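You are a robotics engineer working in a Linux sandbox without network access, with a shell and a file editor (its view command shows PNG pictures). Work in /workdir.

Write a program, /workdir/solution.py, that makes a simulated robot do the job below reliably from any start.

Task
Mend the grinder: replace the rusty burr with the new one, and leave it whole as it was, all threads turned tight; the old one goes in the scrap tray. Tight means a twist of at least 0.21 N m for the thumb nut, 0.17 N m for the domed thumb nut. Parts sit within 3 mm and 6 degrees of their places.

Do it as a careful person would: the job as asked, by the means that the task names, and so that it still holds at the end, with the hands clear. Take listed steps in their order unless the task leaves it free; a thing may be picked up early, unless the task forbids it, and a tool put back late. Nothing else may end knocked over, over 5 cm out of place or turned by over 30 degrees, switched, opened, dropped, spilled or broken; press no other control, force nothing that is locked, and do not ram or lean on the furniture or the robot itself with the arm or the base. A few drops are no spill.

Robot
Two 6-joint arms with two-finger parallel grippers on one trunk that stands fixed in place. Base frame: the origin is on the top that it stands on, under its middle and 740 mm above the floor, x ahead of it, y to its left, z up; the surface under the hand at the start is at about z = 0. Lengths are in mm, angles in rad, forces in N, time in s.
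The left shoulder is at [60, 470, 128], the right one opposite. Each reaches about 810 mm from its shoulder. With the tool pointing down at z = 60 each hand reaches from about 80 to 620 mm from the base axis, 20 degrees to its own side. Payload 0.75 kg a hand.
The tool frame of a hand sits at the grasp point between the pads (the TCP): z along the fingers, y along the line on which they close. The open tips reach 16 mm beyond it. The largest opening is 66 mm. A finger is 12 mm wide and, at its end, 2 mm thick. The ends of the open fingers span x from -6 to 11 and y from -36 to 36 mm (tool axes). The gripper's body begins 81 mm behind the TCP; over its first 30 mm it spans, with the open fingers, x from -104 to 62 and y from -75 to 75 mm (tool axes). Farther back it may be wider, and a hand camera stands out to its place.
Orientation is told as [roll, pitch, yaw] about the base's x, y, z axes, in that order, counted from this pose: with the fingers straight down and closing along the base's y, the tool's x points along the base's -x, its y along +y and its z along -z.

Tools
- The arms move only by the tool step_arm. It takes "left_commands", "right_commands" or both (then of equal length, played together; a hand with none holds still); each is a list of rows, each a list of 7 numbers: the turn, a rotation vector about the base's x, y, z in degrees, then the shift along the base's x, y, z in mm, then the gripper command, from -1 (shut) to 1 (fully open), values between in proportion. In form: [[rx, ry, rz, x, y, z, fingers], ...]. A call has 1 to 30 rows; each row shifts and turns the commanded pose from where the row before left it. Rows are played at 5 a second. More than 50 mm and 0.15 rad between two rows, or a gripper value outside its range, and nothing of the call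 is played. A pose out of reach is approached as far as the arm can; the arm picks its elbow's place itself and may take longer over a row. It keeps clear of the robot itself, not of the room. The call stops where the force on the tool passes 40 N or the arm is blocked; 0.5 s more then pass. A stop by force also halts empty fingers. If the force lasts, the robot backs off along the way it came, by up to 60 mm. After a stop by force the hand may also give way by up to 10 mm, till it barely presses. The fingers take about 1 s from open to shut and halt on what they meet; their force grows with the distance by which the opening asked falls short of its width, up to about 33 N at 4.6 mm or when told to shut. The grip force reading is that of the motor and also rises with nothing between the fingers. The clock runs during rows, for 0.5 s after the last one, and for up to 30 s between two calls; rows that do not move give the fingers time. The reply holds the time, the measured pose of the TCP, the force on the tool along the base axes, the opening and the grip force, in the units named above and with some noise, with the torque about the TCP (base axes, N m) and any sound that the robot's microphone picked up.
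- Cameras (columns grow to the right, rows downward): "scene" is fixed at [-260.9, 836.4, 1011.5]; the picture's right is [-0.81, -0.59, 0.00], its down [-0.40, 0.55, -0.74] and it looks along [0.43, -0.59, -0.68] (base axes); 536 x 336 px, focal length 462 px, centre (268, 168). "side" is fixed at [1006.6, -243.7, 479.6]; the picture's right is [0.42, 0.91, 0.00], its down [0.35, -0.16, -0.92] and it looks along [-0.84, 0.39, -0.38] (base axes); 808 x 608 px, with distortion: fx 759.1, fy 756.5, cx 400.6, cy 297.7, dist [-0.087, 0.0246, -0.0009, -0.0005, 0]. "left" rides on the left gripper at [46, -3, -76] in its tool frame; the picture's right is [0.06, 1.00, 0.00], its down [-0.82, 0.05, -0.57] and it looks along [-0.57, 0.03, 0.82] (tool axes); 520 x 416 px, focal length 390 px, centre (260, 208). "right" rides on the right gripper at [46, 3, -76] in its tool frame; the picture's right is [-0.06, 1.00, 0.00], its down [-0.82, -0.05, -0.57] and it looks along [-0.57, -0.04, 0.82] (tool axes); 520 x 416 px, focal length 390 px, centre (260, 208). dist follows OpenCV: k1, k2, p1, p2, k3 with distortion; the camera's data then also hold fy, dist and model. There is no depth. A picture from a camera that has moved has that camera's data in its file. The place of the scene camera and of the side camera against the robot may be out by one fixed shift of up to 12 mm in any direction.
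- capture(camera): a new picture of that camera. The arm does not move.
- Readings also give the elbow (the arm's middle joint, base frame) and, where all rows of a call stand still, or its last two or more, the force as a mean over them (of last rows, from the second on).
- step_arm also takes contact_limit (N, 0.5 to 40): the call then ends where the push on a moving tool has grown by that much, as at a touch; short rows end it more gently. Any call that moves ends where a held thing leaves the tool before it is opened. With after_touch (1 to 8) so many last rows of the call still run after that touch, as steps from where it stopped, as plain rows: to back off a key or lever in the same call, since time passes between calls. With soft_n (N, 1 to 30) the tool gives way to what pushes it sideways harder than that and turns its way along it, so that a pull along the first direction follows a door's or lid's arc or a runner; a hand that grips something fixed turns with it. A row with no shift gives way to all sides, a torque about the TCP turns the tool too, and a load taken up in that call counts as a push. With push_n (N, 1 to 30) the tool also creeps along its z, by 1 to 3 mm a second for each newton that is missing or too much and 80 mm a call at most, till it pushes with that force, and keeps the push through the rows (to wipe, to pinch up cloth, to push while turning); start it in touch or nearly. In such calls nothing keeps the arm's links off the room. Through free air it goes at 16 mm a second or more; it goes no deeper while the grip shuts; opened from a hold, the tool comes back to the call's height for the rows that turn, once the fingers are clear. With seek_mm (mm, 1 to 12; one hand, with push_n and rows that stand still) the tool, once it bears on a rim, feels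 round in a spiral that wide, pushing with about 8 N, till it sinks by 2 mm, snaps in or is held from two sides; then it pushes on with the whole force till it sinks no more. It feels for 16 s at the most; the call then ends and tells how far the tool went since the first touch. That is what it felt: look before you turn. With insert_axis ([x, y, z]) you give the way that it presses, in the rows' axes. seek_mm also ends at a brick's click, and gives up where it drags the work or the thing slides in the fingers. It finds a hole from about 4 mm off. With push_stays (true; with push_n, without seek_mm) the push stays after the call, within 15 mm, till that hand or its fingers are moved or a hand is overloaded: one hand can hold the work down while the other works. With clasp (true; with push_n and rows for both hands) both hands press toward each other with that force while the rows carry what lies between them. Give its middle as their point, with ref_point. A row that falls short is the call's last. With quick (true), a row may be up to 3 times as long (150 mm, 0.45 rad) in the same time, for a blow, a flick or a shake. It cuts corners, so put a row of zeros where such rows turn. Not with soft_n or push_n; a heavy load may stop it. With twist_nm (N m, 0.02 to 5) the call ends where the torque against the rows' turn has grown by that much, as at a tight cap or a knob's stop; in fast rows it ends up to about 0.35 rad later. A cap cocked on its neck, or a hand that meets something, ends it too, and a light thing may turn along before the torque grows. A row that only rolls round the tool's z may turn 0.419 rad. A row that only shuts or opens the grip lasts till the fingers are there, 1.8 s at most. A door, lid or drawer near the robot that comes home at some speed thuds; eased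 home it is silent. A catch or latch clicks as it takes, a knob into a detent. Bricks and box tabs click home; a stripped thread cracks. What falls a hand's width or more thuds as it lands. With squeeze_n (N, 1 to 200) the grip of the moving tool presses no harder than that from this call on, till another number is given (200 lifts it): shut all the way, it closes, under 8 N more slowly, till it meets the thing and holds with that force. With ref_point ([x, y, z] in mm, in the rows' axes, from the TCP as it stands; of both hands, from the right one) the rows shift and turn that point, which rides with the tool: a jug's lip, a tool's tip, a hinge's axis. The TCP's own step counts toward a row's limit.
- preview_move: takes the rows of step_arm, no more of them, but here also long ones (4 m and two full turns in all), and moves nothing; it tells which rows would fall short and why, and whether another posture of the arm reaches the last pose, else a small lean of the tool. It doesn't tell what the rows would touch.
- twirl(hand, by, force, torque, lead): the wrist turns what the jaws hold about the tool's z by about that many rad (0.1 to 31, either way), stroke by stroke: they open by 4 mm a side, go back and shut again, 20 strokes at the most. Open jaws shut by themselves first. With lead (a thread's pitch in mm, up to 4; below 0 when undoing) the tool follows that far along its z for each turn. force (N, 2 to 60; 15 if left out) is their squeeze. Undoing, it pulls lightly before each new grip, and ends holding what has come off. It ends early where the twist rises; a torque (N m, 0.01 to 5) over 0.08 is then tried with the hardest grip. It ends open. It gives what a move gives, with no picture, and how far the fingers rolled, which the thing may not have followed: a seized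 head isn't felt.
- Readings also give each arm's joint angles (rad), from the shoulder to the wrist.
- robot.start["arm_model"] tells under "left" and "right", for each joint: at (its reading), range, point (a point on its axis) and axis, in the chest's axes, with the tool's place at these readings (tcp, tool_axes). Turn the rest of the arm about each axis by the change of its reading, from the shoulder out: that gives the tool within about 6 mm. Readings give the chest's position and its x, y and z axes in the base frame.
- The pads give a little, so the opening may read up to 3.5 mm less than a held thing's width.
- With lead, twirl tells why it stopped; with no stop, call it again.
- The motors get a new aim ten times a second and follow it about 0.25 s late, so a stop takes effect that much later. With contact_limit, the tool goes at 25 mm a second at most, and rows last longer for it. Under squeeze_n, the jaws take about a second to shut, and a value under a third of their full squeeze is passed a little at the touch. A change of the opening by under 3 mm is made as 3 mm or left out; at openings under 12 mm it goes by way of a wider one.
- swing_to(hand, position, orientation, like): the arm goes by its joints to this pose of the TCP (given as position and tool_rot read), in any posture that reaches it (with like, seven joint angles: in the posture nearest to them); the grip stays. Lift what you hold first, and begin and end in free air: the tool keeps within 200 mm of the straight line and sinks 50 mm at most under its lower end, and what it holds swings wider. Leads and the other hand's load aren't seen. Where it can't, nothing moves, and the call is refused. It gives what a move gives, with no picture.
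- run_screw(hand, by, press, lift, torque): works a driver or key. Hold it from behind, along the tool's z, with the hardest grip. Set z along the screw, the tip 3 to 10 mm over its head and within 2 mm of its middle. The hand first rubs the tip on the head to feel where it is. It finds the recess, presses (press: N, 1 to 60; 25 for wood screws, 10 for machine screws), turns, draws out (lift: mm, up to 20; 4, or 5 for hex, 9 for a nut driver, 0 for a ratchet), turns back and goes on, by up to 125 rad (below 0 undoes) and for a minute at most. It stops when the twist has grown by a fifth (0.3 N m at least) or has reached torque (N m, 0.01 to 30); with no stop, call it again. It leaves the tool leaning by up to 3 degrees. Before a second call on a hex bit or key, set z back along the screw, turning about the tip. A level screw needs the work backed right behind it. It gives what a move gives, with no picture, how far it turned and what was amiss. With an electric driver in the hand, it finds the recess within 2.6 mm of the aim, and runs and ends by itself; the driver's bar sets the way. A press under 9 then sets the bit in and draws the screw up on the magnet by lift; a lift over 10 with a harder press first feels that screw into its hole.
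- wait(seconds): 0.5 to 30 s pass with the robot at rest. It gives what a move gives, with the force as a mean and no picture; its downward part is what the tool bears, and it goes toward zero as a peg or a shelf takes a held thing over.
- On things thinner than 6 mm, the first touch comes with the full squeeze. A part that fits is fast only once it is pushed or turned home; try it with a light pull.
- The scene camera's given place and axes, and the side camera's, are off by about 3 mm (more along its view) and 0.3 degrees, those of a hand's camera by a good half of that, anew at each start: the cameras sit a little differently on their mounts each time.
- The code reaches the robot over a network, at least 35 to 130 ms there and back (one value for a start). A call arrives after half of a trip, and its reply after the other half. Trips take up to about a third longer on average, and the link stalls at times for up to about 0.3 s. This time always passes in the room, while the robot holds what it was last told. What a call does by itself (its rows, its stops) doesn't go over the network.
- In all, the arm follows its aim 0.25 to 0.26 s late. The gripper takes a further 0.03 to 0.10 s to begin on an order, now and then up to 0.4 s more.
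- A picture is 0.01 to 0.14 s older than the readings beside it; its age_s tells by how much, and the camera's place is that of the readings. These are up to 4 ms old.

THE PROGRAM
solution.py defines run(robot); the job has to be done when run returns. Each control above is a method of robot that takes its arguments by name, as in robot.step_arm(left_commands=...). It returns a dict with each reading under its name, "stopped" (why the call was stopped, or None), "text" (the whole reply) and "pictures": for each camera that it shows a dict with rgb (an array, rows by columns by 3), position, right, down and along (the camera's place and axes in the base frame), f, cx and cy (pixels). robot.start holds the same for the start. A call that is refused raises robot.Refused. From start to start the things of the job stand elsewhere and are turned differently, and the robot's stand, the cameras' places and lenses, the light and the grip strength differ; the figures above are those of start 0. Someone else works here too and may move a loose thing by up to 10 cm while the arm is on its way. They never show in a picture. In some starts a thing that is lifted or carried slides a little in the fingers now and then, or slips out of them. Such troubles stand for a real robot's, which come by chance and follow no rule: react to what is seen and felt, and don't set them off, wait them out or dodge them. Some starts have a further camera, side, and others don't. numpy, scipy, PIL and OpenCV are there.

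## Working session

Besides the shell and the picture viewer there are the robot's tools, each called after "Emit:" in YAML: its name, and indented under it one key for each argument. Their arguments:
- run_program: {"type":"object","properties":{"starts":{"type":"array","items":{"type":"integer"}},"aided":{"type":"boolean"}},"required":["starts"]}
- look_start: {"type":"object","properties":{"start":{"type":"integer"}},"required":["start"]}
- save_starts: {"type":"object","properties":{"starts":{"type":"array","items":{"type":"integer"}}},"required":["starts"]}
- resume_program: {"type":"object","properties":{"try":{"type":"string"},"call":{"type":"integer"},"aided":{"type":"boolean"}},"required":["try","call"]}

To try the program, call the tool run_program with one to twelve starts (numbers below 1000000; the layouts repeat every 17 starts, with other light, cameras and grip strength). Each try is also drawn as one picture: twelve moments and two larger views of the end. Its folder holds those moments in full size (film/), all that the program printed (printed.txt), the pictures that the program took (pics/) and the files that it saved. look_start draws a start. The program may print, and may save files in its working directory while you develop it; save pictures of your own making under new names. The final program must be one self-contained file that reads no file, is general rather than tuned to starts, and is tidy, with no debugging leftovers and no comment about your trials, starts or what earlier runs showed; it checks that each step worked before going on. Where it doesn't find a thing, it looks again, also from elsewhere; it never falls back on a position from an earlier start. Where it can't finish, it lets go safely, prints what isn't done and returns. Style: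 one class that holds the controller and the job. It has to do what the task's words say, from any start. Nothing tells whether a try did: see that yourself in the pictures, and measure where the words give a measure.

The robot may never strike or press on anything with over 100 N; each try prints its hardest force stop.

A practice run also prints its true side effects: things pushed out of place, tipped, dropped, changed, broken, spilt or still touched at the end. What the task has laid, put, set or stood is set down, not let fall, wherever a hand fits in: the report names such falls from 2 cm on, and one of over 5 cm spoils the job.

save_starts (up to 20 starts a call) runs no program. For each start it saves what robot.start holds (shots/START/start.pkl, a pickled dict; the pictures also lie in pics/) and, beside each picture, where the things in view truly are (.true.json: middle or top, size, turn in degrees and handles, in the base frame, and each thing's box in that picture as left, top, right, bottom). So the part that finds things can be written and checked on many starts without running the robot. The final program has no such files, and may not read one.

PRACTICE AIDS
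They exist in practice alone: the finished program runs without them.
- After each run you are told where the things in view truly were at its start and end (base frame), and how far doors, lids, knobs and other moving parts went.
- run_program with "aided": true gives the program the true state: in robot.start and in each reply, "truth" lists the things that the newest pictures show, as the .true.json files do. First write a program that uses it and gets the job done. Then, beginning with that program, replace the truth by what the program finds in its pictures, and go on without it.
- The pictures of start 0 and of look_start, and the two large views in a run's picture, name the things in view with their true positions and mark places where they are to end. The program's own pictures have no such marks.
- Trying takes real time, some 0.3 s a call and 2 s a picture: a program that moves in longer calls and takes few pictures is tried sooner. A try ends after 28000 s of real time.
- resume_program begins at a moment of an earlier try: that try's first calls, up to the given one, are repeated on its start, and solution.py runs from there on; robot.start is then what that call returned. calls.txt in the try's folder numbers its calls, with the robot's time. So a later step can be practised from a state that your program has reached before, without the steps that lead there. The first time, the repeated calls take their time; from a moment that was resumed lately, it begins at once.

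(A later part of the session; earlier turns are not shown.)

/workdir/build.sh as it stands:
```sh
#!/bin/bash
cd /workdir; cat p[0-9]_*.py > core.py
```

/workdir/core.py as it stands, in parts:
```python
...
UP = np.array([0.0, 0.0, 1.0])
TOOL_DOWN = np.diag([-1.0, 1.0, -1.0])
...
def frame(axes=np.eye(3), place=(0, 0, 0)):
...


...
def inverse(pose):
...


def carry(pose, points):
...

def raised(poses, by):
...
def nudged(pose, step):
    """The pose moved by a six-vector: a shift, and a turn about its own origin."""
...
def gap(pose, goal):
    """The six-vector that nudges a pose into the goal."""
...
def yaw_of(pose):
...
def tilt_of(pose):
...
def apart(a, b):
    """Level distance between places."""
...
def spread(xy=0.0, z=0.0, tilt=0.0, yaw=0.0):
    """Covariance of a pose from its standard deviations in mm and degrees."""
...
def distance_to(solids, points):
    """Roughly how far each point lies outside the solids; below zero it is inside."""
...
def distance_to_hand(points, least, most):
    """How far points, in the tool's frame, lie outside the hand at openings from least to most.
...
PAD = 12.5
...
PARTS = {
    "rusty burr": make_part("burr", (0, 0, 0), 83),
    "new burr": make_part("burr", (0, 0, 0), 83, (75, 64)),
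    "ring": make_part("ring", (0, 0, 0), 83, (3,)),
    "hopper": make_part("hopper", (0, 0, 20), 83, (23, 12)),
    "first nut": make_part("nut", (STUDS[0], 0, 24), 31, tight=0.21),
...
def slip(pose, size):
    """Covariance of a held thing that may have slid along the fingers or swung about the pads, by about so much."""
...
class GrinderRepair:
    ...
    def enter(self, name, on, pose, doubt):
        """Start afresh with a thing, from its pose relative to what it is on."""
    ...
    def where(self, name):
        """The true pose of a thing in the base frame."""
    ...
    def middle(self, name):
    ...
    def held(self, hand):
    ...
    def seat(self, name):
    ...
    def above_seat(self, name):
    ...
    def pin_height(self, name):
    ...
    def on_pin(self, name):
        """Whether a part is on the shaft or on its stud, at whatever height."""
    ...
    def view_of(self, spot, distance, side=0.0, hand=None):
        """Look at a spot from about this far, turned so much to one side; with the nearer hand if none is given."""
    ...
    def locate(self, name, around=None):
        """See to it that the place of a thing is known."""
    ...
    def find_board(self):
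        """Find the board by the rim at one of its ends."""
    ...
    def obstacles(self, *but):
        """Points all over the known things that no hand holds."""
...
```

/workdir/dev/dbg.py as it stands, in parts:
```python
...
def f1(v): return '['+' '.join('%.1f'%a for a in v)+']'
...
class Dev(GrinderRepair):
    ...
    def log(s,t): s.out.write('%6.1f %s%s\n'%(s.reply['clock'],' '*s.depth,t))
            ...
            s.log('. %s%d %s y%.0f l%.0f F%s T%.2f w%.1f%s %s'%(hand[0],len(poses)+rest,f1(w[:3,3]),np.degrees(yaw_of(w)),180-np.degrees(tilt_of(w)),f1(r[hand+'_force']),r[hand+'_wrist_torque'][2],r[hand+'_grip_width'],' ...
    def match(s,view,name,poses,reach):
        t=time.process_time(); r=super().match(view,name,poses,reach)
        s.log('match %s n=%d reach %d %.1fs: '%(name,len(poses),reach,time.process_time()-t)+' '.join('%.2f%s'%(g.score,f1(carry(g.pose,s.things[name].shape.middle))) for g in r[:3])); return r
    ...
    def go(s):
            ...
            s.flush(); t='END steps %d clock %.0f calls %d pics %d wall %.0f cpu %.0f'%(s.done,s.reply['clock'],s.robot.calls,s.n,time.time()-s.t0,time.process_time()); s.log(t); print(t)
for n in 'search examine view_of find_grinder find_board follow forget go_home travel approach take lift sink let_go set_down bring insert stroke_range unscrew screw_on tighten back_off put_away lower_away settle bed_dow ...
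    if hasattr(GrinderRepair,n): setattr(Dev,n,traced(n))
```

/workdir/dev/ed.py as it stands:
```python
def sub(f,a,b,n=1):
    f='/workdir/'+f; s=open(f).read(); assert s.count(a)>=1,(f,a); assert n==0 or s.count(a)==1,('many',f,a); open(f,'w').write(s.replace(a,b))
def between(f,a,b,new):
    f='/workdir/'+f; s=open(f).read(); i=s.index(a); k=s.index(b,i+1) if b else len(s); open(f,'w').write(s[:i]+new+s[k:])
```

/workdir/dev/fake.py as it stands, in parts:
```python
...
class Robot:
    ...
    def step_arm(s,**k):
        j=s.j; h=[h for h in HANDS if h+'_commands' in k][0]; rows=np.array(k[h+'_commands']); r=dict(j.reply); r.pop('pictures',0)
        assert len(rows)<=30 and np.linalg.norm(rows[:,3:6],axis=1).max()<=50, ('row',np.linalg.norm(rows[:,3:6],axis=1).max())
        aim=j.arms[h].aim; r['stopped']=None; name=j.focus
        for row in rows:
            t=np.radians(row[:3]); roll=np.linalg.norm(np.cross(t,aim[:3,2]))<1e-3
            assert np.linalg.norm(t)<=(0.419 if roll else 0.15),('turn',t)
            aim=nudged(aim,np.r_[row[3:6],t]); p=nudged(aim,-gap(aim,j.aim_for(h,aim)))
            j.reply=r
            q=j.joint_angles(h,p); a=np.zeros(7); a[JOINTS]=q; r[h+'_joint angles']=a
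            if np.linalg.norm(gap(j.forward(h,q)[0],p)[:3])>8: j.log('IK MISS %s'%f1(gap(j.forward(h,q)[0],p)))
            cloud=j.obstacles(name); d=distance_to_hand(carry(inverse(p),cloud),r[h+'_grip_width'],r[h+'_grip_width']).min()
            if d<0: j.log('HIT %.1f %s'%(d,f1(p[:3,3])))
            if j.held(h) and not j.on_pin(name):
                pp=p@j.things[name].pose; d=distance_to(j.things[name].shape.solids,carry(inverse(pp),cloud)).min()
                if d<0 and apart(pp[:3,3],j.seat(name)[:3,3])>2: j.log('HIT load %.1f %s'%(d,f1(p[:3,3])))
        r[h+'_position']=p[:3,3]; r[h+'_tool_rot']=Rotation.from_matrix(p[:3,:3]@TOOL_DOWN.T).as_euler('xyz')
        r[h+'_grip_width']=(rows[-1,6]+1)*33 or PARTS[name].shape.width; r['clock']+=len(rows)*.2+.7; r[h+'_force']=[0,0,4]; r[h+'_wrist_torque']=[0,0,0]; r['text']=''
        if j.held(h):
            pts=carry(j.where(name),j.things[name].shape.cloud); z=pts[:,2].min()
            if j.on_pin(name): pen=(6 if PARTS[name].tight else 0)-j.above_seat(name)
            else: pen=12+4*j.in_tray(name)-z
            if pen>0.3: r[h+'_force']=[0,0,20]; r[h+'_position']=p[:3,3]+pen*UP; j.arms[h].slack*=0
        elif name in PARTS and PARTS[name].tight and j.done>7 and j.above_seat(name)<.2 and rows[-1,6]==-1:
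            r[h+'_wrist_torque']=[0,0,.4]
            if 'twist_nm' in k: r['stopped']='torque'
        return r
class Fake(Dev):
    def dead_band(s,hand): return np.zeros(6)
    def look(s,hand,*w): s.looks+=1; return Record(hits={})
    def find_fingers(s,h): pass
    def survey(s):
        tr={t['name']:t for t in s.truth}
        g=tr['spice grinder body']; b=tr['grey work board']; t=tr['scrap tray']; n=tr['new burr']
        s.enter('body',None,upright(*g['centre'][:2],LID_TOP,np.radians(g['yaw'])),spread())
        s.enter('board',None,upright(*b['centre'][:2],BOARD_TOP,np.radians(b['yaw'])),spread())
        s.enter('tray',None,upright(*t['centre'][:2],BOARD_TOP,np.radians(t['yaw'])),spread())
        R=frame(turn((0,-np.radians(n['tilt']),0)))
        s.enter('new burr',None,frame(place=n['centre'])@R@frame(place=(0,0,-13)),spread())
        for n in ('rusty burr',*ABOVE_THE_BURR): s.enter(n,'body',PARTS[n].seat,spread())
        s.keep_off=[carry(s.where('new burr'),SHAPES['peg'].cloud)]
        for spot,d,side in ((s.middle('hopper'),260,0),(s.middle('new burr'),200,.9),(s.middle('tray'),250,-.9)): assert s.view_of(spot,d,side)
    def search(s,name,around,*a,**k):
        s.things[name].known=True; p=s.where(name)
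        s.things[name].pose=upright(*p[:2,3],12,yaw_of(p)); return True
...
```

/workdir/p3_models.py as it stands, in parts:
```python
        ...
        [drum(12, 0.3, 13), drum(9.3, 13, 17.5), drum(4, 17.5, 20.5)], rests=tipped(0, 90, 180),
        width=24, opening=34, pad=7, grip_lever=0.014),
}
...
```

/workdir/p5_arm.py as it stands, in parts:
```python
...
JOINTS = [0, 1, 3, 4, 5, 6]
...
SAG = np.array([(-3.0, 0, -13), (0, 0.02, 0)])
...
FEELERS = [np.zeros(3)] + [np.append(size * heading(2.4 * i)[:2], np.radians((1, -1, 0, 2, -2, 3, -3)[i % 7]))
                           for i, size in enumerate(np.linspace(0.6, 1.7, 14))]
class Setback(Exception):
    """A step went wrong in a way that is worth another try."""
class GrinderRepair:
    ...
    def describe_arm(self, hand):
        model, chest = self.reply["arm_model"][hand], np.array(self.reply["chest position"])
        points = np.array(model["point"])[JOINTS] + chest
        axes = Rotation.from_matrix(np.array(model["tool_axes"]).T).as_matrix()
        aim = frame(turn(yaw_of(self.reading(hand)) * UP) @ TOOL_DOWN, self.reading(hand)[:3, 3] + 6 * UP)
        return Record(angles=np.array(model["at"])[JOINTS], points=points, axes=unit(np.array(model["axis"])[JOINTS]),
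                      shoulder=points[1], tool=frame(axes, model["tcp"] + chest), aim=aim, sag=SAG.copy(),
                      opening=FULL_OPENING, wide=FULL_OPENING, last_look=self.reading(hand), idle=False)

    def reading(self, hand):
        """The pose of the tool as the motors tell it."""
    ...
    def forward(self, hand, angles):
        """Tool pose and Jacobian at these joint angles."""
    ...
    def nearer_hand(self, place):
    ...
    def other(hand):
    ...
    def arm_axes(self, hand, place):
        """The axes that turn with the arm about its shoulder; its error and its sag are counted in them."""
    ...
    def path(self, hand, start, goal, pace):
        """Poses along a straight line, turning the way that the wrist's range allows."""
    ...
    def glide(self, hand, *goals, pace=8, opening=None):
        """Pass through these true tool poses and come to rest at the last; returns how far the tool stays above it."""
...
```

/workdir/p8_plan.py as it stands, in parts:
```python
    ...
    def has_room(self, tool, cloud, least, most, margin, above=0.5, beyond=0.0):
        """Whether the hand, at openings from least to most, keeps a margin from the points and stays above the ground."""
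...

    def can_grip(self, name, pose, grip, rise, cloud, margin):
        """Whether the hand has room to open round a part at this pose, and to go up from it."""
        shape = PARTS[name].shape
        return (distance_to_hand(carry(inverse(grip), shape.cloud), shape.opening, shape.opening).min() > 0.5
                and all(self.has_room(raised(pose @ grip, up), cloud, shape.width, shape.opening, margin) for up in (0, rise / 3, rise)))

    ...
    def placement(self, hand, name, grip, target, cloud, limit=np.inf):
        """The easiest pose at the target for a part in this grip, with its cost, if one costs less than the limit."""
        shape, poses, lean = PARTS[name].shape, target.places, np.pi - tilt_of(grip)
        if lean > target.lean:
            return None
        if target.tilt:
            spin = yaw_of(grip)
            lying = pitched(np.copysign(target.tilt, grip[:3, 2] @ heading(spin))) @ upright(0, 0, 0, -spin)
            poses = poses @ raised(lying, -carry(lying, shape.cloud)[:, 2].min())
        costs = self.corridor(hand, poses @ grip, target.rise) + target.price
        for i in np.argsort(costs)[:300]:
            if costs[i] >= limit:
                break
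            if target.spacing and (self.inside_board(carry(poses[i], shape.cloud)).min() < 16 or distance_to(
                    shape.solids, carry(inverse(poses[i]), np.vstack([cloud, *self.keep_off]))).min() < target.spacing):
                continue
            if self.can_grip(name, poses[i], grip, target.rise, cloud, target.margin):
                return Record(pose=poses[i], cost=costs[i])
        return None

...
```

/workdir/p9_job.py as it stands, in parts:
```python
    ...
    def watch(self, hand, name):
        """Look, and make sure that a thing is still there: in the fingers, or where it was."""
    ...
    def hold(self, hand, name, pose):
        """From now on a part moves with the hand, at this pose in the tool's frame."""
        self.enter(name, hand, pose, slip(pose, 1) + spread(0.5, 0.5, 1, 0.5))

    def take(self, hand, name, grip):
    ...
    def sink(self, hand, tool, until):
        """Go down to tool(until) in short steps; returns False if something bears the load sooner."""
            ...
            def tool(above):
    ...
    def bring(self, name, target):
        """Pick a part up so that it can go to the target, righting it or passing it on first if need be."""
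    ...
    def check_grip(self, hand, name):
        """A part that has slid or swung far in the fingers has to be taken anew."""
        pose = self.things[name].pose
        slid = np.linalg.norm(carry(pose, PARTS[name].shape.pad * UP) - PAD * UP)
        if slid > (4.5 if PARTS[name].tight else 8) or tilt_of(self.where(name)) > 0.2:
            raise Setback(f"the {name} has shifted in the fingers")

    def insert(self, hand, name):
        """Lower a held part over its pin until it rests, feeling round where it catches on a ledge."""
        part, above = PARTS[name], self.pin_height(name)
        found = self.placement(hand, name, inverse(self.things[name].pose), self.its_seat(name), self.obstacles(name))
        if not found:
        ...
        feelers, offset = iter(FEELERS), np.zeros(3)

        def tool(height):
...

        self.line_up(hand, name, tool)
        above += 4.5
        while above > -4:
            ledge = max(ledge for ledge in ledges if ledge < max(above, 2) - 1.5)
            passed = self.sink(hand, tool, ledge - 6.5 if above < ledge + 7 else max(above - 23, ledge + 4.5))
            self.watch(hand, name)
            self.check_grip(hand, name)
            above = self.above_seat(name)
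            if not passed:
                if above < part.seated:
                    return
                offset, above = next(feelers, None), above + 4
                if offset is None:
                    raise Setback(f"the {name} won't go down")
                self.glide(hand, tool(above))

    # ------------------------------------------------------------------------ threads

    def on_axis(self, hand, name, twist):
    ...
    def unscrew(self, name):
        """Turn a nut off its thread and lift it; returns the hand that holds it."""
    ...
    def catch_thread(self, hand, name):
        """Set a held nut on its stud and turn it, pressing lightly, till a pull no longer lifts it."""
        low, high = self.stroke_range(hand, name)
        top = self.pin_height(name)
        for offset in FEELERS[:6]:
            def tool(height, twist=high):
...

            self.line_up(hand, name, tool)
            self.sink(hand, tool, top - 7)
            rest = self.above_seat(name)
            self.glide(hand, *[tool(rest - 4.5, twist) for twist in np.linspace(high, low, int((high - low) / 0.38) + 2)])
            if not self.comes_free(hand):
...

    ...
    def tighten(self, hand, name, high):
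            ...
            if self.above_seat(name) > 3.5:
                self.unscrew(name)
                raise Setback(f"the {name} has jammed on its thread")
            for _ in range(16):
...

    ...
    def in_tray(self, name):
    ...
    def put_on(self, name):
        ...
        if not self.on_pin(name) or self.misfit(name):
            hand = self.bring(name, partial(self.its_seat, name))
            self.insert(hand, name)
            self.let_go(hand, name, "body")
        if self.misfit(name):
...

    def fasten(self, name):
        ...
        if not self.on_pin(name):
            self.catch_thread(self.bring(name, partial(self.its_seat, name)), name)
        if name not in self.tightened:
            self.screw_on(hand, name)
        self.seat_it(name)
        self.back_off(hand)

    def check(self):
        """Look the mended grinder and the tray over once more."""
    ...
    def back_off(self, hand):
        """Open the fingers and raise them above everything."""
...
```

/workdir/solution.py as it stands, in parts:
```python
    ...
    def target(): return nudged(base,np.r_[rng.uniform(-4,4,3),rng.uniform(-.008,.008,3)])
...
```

```bash
cd /workdir && python3 - <<'P'
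import sys; sys.path.insert(0,'dev')
from ed import *
f='p9_job.py'
sub(f,'''        self.enter(name, hand, pose, slip(pose, 1) + spread(0.5, 0.5, 1, 0.5))
''','''        self.enter(name, hand, pose, slip(pose, 1) + spread(0.5, 1, 1, 0.5))
        self.arms[hand].taken = pose
''')
between(f,'        pose = self.things[name].pose\n        slid','    def insert(','''        change = self.things[name].pose @ inverse(self.arms[hand].taken)
        if np.linalg.norm(carry(change, PAD * UP) - PAD * UP) > (4.5 if PARTS[name].tight else 7) or tilt_of(change) > 0.2:
            raise Setback(f"the {name} has shifted in the fingers")

''')
between(f,'        above += 4.5\n','    # ------------------------------------------------------------------------ threads','''        above += 4.5
        for _ in range(40):
            ledge = max(ledge for ledge in ledges if ledge < max(above, 2) - 1.5)
            passed = self.sink(hand, tool, ledge - 6.5 if above < ledge + 7 else max(above - 23, ledge + 4.5))
            self.watch(hand, name)
            self.check_grip(hand, name)
            above = self.above_seat(name)
            if above < (-2.5 if passed else part.seated):
                return
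            if not passed:
                offset, above = next(feelers, None), above + 4
                if offset is None:
                    break
                self.glide(hand, tool(above))
        raise Setback(f"the {name} won't go down")

''')
sub(f,'''        top = self.pin_height(name)
        for offset in FEELERS[:6]:''','''        twists = np.linspace(high, low, int((high - low) / 0.38) + 2)
        press = 0.032 * apart(self.seat(name)[:3, 3], self.arms[hand].shoulder)
        for offset in FEELERS[:6]:''')
sub(f,'''            self.sink(hand, tool, top - 7)
''','''            self.sink(hand, tool, self.pin_height(name) - 7)
''')
sub(f,'''*[tool(rest - 4.5, twist) for twist in np.linspace(high, low, int((high - low) / 0.38) + 2)])''','''*[tool(rest - press, twist) for twist in twists], tool(rest - 2, low))''')
sub(f,'''            self.catch_thread(self.bring(name, partial(self.its_seat, name)), name)
''','''            hand = self.bring(name, partial(self.its_seat, name))
            self.catch_thread(hand, name)
''')
sub(f,'''                self.unscrew(name)
                raise''','''                self.back_off(hand)
                self.unscrew(name)
                raise''')
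sub('p5_arm.py','last_look=self.reading(hand), idle=False','last_look=self.reading(hand), taken=frame(), idle=False')
sub('dev/dbg.py',"insert stroke_range unscrew screw_on tighten back_off put_away lower_away settle bed_down'","insert line_up catch_thread comes_free stroke_range unscrew screw_on tighten back_off put_away lower_away settle bed_down'")
sub('dev/dbg.py',"    def match(s,","""    def glide(s,hand,*goals,**k):
        r=super().glide(hand,*goals,**k); m=gap(goals[-1],s.where(hand))
        s.out.seek(s.out.tell()-1); s.out.write(' miss%s%s\\n'%(f1(m[:3]),f1(np.degrees(m[3:])))); return r
    def match(s,""")
f='dev/fake.py'
between(f,"        aim=j.arms[h].aim;","class Fake","""        aim=j.arms[h].aim; r['stopped']=None; name=j.focus; z0=j.reading(h)[2,3]; y0=yaw_of(j.reading(h))
        q=np.array(r[h+'_joint angles'])[JOINTS]; W=np.repeat([1,200.],3)
        for i,row in enumerate(rows):
            t=np.radians(row[:3]); roll=np.linalg.norm(np.cross(t,aim[:3,2]))<1e-3
            assert np.linalg.norm(t)<=(0.419 if roll else 0.15),('turn',t)
            aim=nudged(aim,np.r_[row[3:6],t]); p=nudged(aim,(SAG@j.arm_axes(h,aim[:3,3]).T).ravel())
            if i>=len(rows)-7 and i<len(rows)-1 and len(rows)>7: continue
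            for _ in range(3):
                now,J=j.forward(h,q); J=J*W[:,None]; q=q+np.linalg.solve(J.T@J+25*np.eye(6),J.T@(gap(now,p)*W))
            if np.linalg.norm(gap(j.forward(h,q)[0],p)[:3])>8: j.log('IK MISS %s'%f1(gap(j.forward(h,q)[0],p)))
            cloud=j.obstacles(name); d=distance_to_hand(carry(inverse(p),cloud),r[h+'_grip_width'],r[h+'_grip_width']).min()
            if d<0: j.log('HIT %.1f %s'%(d,f1(p[:3,3])))
            if j.held(h) and not j.on_pin(name):
                pp=p@j.things[name].pose; d=distance_to(j.things[name].shape.solids,carry(inverse(pp),cloud)).min()
                if d<0 and apart(pp[:3,3],j.seat(name)[:3,3])>2: j.log('HIT load %.1f %s'%(d,f1(p[:3,3])))
        a=np.zeros(7); a[JOINTS]=q; r[h+'_joint angles']=a; j.reply=r
        r[h+'_position']=p[:3,3].copy(); r[h+'_tool_rot']=Rotation.from_matrix(p[:3,:3]@TOOL_DOWN.T).as_euler('xyz')
        r[h+'_grip_width']=(rows[-1,6]+1)*33 or PARTS[name].shape.width; r['clock']+=len(rows)*.2+.7; r[h+'_force']=[0,0,4]; r[h+'_wrist_torque']=[0,0,0]; r['text']=''
        nut=name in PARTS and PARTS[name].tight and rows[-1,6]==-1
        if j.held(h):
            pts=carry(j.where(name),j.things[name].shape.cloud); z=pts[:,2].min()
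            if nut and j.done>7 and apart(j.where(name)[:3,3],j.seat(name)[:3,3])<3 and z0+j.above_seat(name)-p[2,3]<6.5: pen=6-j.above_seat(name)
            elif j.on_pin(name): pen=max((6 if nut else 0)-j.above_seat(name),0)
            else: pen=max(12+4*j.in_tray(name)-z,0)
            r[h+'_position']=p[:3,3]+pen*UP
        elif nut and j.done<7 and j.above_seat(name)<5.9: r[h+'_position'][2]=z0
        elif nut and j.done>7 and j.above_seat(name)<.2:
            r[h+'_wrist_torque']=[0,0,.4]
            if 'twist_nm' in k: r['stopped']='torque'
        return r
""")
sub(f,"    def dead_band(s,hand): return np.zeros(6)\n","")
P
./build.sh; time python3 dev/fake.py 0 1 13 2>&1 | tail -20
```

```text
Setback (put on the domed nut): no grip brings the domed nut to its place
HALT setbacks
END steps 14 clock 1381 calls 587 pics 0 wall 21 cpu 21
looks 182 hits 80 ik 0
--- 1
Setback (take off the domed nut): there is no place for the domed nut
Setback (put on the domed nut): no grip brings the domed nut to its place
Setback (put on the domed nut): no grip brings the domed nut to its place
Setback (put on the domed nut): no grip brings the domed nut to its place
HALT setbacks
END steps 14 clock 1386 calls 608 pics 0 wall 23 cpu 44
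looks 175 hits 76 ik 0
--- 13
Setback (take off the domed nut): there is no place for the domed nut
Setback (put on the domed nut): no grip brings the domed nut to its place
Setback (put on the domed nut): no grip brings the domed nut to its place
Setback (put on the domed nut): no grip brings the domed nut to its place
HALT setbacks
END steps 14 clock 1395 calls 611 pics 0 wall 18 cpu 62
looks 186 hits 84 ik 0
real	1m3.168s
user	1m1.631s
sys	0m0.235s
```

```bash
cd /workdir && awk '/step 1 call/,/step 2 call/' /tmp/fake/13/log.txt | cut -c1-170 | tail -32; grep HIT /tmp/fake/13/log.txt | awk '{print $2,$3,$4}' | cut -c1-12 | sort | uniq -c | sort -rn | head -5
```

```text
 172.6    HIT -61.0 [370.0 167.0 19.7]
 172.6    HIT -61.7 [370.0 167.0 15.8]
 172.6    HIT -61.7 [370.0 167.0 11.8]
 172.6    HIT -61.7 [370.0 167.0 11.8]
 175.3    . l10 [370.0 167.0 11.8] y113 l0 F[0.0 0.0 4.0] T0.00 w24.0  miss[0.0 0.0 0.0][0.0 0.0 -0.0]
 175.3    HIT -60.2 [370.0 167.0 7.9]
 175.3    HIT -62.0 [370.0 167.0 3.9]
 175.3    HIT -61.7 [370.0 167.0 0.0]
 175.3    HIT -61.7 [370.0 167.0 0.0]
 178.0    . l10 [370.0 167.0 0.0] y113 l0 F[0.0 0.0 4.0] T0.00 w24.0  miss[0.0 0.0 0.0][0.0 0.0 0.0]
 178.0   < sink = True
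 178.0  > back_off(left)
 178.0   HIT -61.7 [370.0 167.0 0.0]
 178.9   . l1 [370.0 167.0 0.0] y113 l0 F[0.0 0.0 4.0] T0.00 w24.0 
 178.9   HIT -61.7 [370.0 167.0 0.0]
 179.8   . l1 [370.0 167.0 0.0] y113 l0 F[0.0 0.0 4.0] T0.00 w34.0 
 179.8   HIT -61.8 [370.0 167.0 3.8]
 179.8   HIT -60.4 [370.0 167.0 7.5]
 179.8   HIT -61.8 [370.0 167.0 11.2]
 179.8   HIT -62.0 [370.0 167.0 15.0]
 179.8   HIT -62.0 [370.0 167.0 15.0]
 182.7   . l11 [370.0 167.0 15.0] y113 l0 F[0.0 0.0 4.0] T0.00 w34.0  miss[0.0 0.0 0.0][0.0 0.0 0.0]
 182.7   HIT -62.0 [370.0 167.0 34.0]
 182.7   HIT -43.0 [370.0 167.0 53.0]
 182.7   HIT -38.0 [370.0 167.0 72.0]
 182.7   HIT -22.5 [370.0 167.0 91.0]
 182.7   HIT -13.5 [370.0 167.0 110.0]
 182.7   HIT -8.9 [370.0 167.0 129.0]
 182.7   HIT -5.2 [370.0 167.0 148.0]
 186.8   . l17 [370.0 167.0 205.0] y113 l0 F[0.0 0.0 4.0] T0.00 w34.0  miss[0.0 0.0 0.0][0.0 0.0 -0.0]
 187.7 . l1 [370.0 167.0 205.0] y113 l0 F[0.0 0.0 4.0] T0.00 w34.0 
 187.7 ==== step 2 call 73 wall 3 cpu 47: take off the crank
      7 HIT -61.7 [3
      5 HIT -62.0 [3
      5 HIT -42.2 [3
      4 HIT -4.3 [37
      4 HIT -0.2 [37
```

```bash
cd /workdir && python3 - <<'P'
import sys; sys.path.insert(0,'dev')
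from ed import *
f='p8_plan.py'
sub(f,'''    def can_grip(self, name, pose, grip, rise, cloud, margin):''','''    def can_grip(self, name, pose, grip, rise, cloud, margin, above=0.5):''')
sub(f,'''                and all(self.has_room(raised(pose @ grip, up), cloud, shape.width, shape.opening, margin) for up in (0, rise / 3, rise)))''','''                and all(self.has_room(raised(pose @ grip, up), cloud, shape.width, shape.opening, margin, above)
                        for up in (0, rise / 3, rise)))''')
sub(f,'target.rise, cloud, target.margin):','target.rise, cloud, target.margin, -3):')
sub('p3_models.py','opening=34, pad=7,','opening=34, pad=8,')
P
./build.sh; time python3 dev/fake.py 0 1 13 2>&1 | tail -20; grep -B1 HIT /tmp/fake/{0,1,13}/log.txt | cut -c1-150 | head -20
```

```text
--- 0
The grinder is mended.
END steps 18 clock 1501 calls 619 pics 0 wall 17 cpu 17
looks 203 hits 36 ik 0
--- 1
The grinder is mended.
END steps 18 clock 1564 calls 676 pics 0 wall 21 cpu 38
looks 200 hits 4 ik 25
--- 13
The grinder is mended.
END steps 18 clock 1547 calls 652 pics 0 wall 16 cpu 53
looks 207 hits 5 ik 0
/tmp/fake/0/log.txt- 766.0  > sink(left, _, -6.50)
/tmp/fake/0/log.txt: 766.0   HIT -1.5 [303.9 -11.7 102.9]
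/tmp/fake/0/log.txt: 766.0   HIT -1.5 [303.9 -11.7 102.9]
--
/tmp/fake/0/log.txt- 768.7  > bed_down(new burr)
/tmp/fake/0/log.txt: 768.7  HIT -1.5 [303.9 -11.7 102.9]
/tmp/fake/0/log.txt- 769.6  . l1 [303.9 -11.7 102.9] y-61 l5 F[0.0 0.0 4.0] T0.00 w32.5 
/tmp/fake/0/log.txt: 769.6  HIT -1.5 [303.9 -11.7 102.9]
--
/tmp/fake/0/log.txt-1130.3  < sink = False
/tmp/fake/0/log.txt:1130.3  HIT -1.0 [301.9 -74.0 129.2]
/tmp/fake/0/log.txt:1130.3  HIT -0.7 [301.9 -74.0 129.2]
/tmp/fake/0/log.txt:1130.3  HIT -0.3 [301.9 -74.0 129.2]
/tmp/fake/0/log.txt:1130.3  HIT -0.9 [301.9 -74.0 129.2]
/tmp/fake/0/log.txt:1130.3  HIT -1.0 [301.9 -74.0 129.2]
/tmp/fake/0/log.txt:1130.3  HIT -0.8 [301.9 -74.0 129.2]
/tmp/fake/0/log.txt:1130.3  HIT -0.4 [301.9 -74.0 129.2]
/tmp/fake/0/log.txt:1130.3  HIT -0.5 [301.9 -74.0 129.2]
/tmp/fake/0/log.txt:1130.3  HIT -0.8 [301.9 -74.0 129.2]
/tmp/fake/0/log.txt:1130.3  HIT -1.0 [301.9 -74.0 129.2]
real	0m53.859s
user	0m53.068s
sys	0m0.291s
```

```bash
cd /workdir && grep -B1 -A1 "IK MISS" /tmp/fake/1/log.txt | cut -c1-130 | grep -v "^--" | awk 'NR<=14'; cat > solution.py <<'P'
import sys; sys.path.insert(0,'/workdir/dev')
from dbg import *
class Short(Dev):
    def survey(s):
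        s.locate("body",(330,0))
        for side in (0,0.7): s.view_of(s.middle("hopper"),240,side,s.other(s.nearer_hand(s.middle("body"))))
        s.find_board()
        s.locate("new burr",carry(s.where("board"),(-230,-60,0)))
    def steps(s):
        n=int(os.getcwd().split('start')[-1]); L=[("find",s.survey)]
        if n in (0,1,2,5,9,13): L+=[("off dome",s.take_off,"domed nut"),("off crank",s.take_off,"crank"),("on crank",s.put_on,"crank"),("on dome",s.fasten,"domed nut")]
        else: nut="second nut" if n%2 else "first nut"; L+=[("off nut",s.take_off,nut),("on nut",s.fasten,nut)]
        return L
def run(robot):
    Dev.limit=750; Dev.most_setbacks=2
    Short(robot).go()
P
```

```text
1388.5    > go_home(right)
1388.5    IK MISS [8.8 -11.5 9.6 0.0 0.0 -0.0]
1388.5    IK MISS [7.9 -10.3 8.6 0.0 0.0 -0.0]
1388.5    IK MISS [9.3 -12.1 10.1 0.0 0.0 -0.0]
1388.5    IK MISS [8.0 -10.5 8.8 0.0 0.0 -0.0]
1388.5    IK MISS [8.0 -10.5 8.8 0.0 0.0 -0.0]
1388.5    IK MISS [9.3 -12.2 10.2 0.0 0.0 -0.0]
1388.5    IK MISS [4.4 -5.7 4.8 -0.0 0.0 0.0]
1388.5    IK MISS [7.3 -9.5 7.9 0.0 0.0 -0.0]
1388.5    IK MISS [4.1 -5.4 4.6 -0.0 0.0 0.0]
1388.5    IK MISS [9.0 -11.9 9.9 0.0 0.0 -0.0]
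1388.5    IK MISS [10.4 -13.6 11.3 0.0 0.0 -0.0]
1388.5    IK MISS [4.7 -6.2 5.2 -0.0 0.0 -0.0]
1388.5    IK MISS [11.7 -15.3 12.8 0.0 0.0 -0.0]
```

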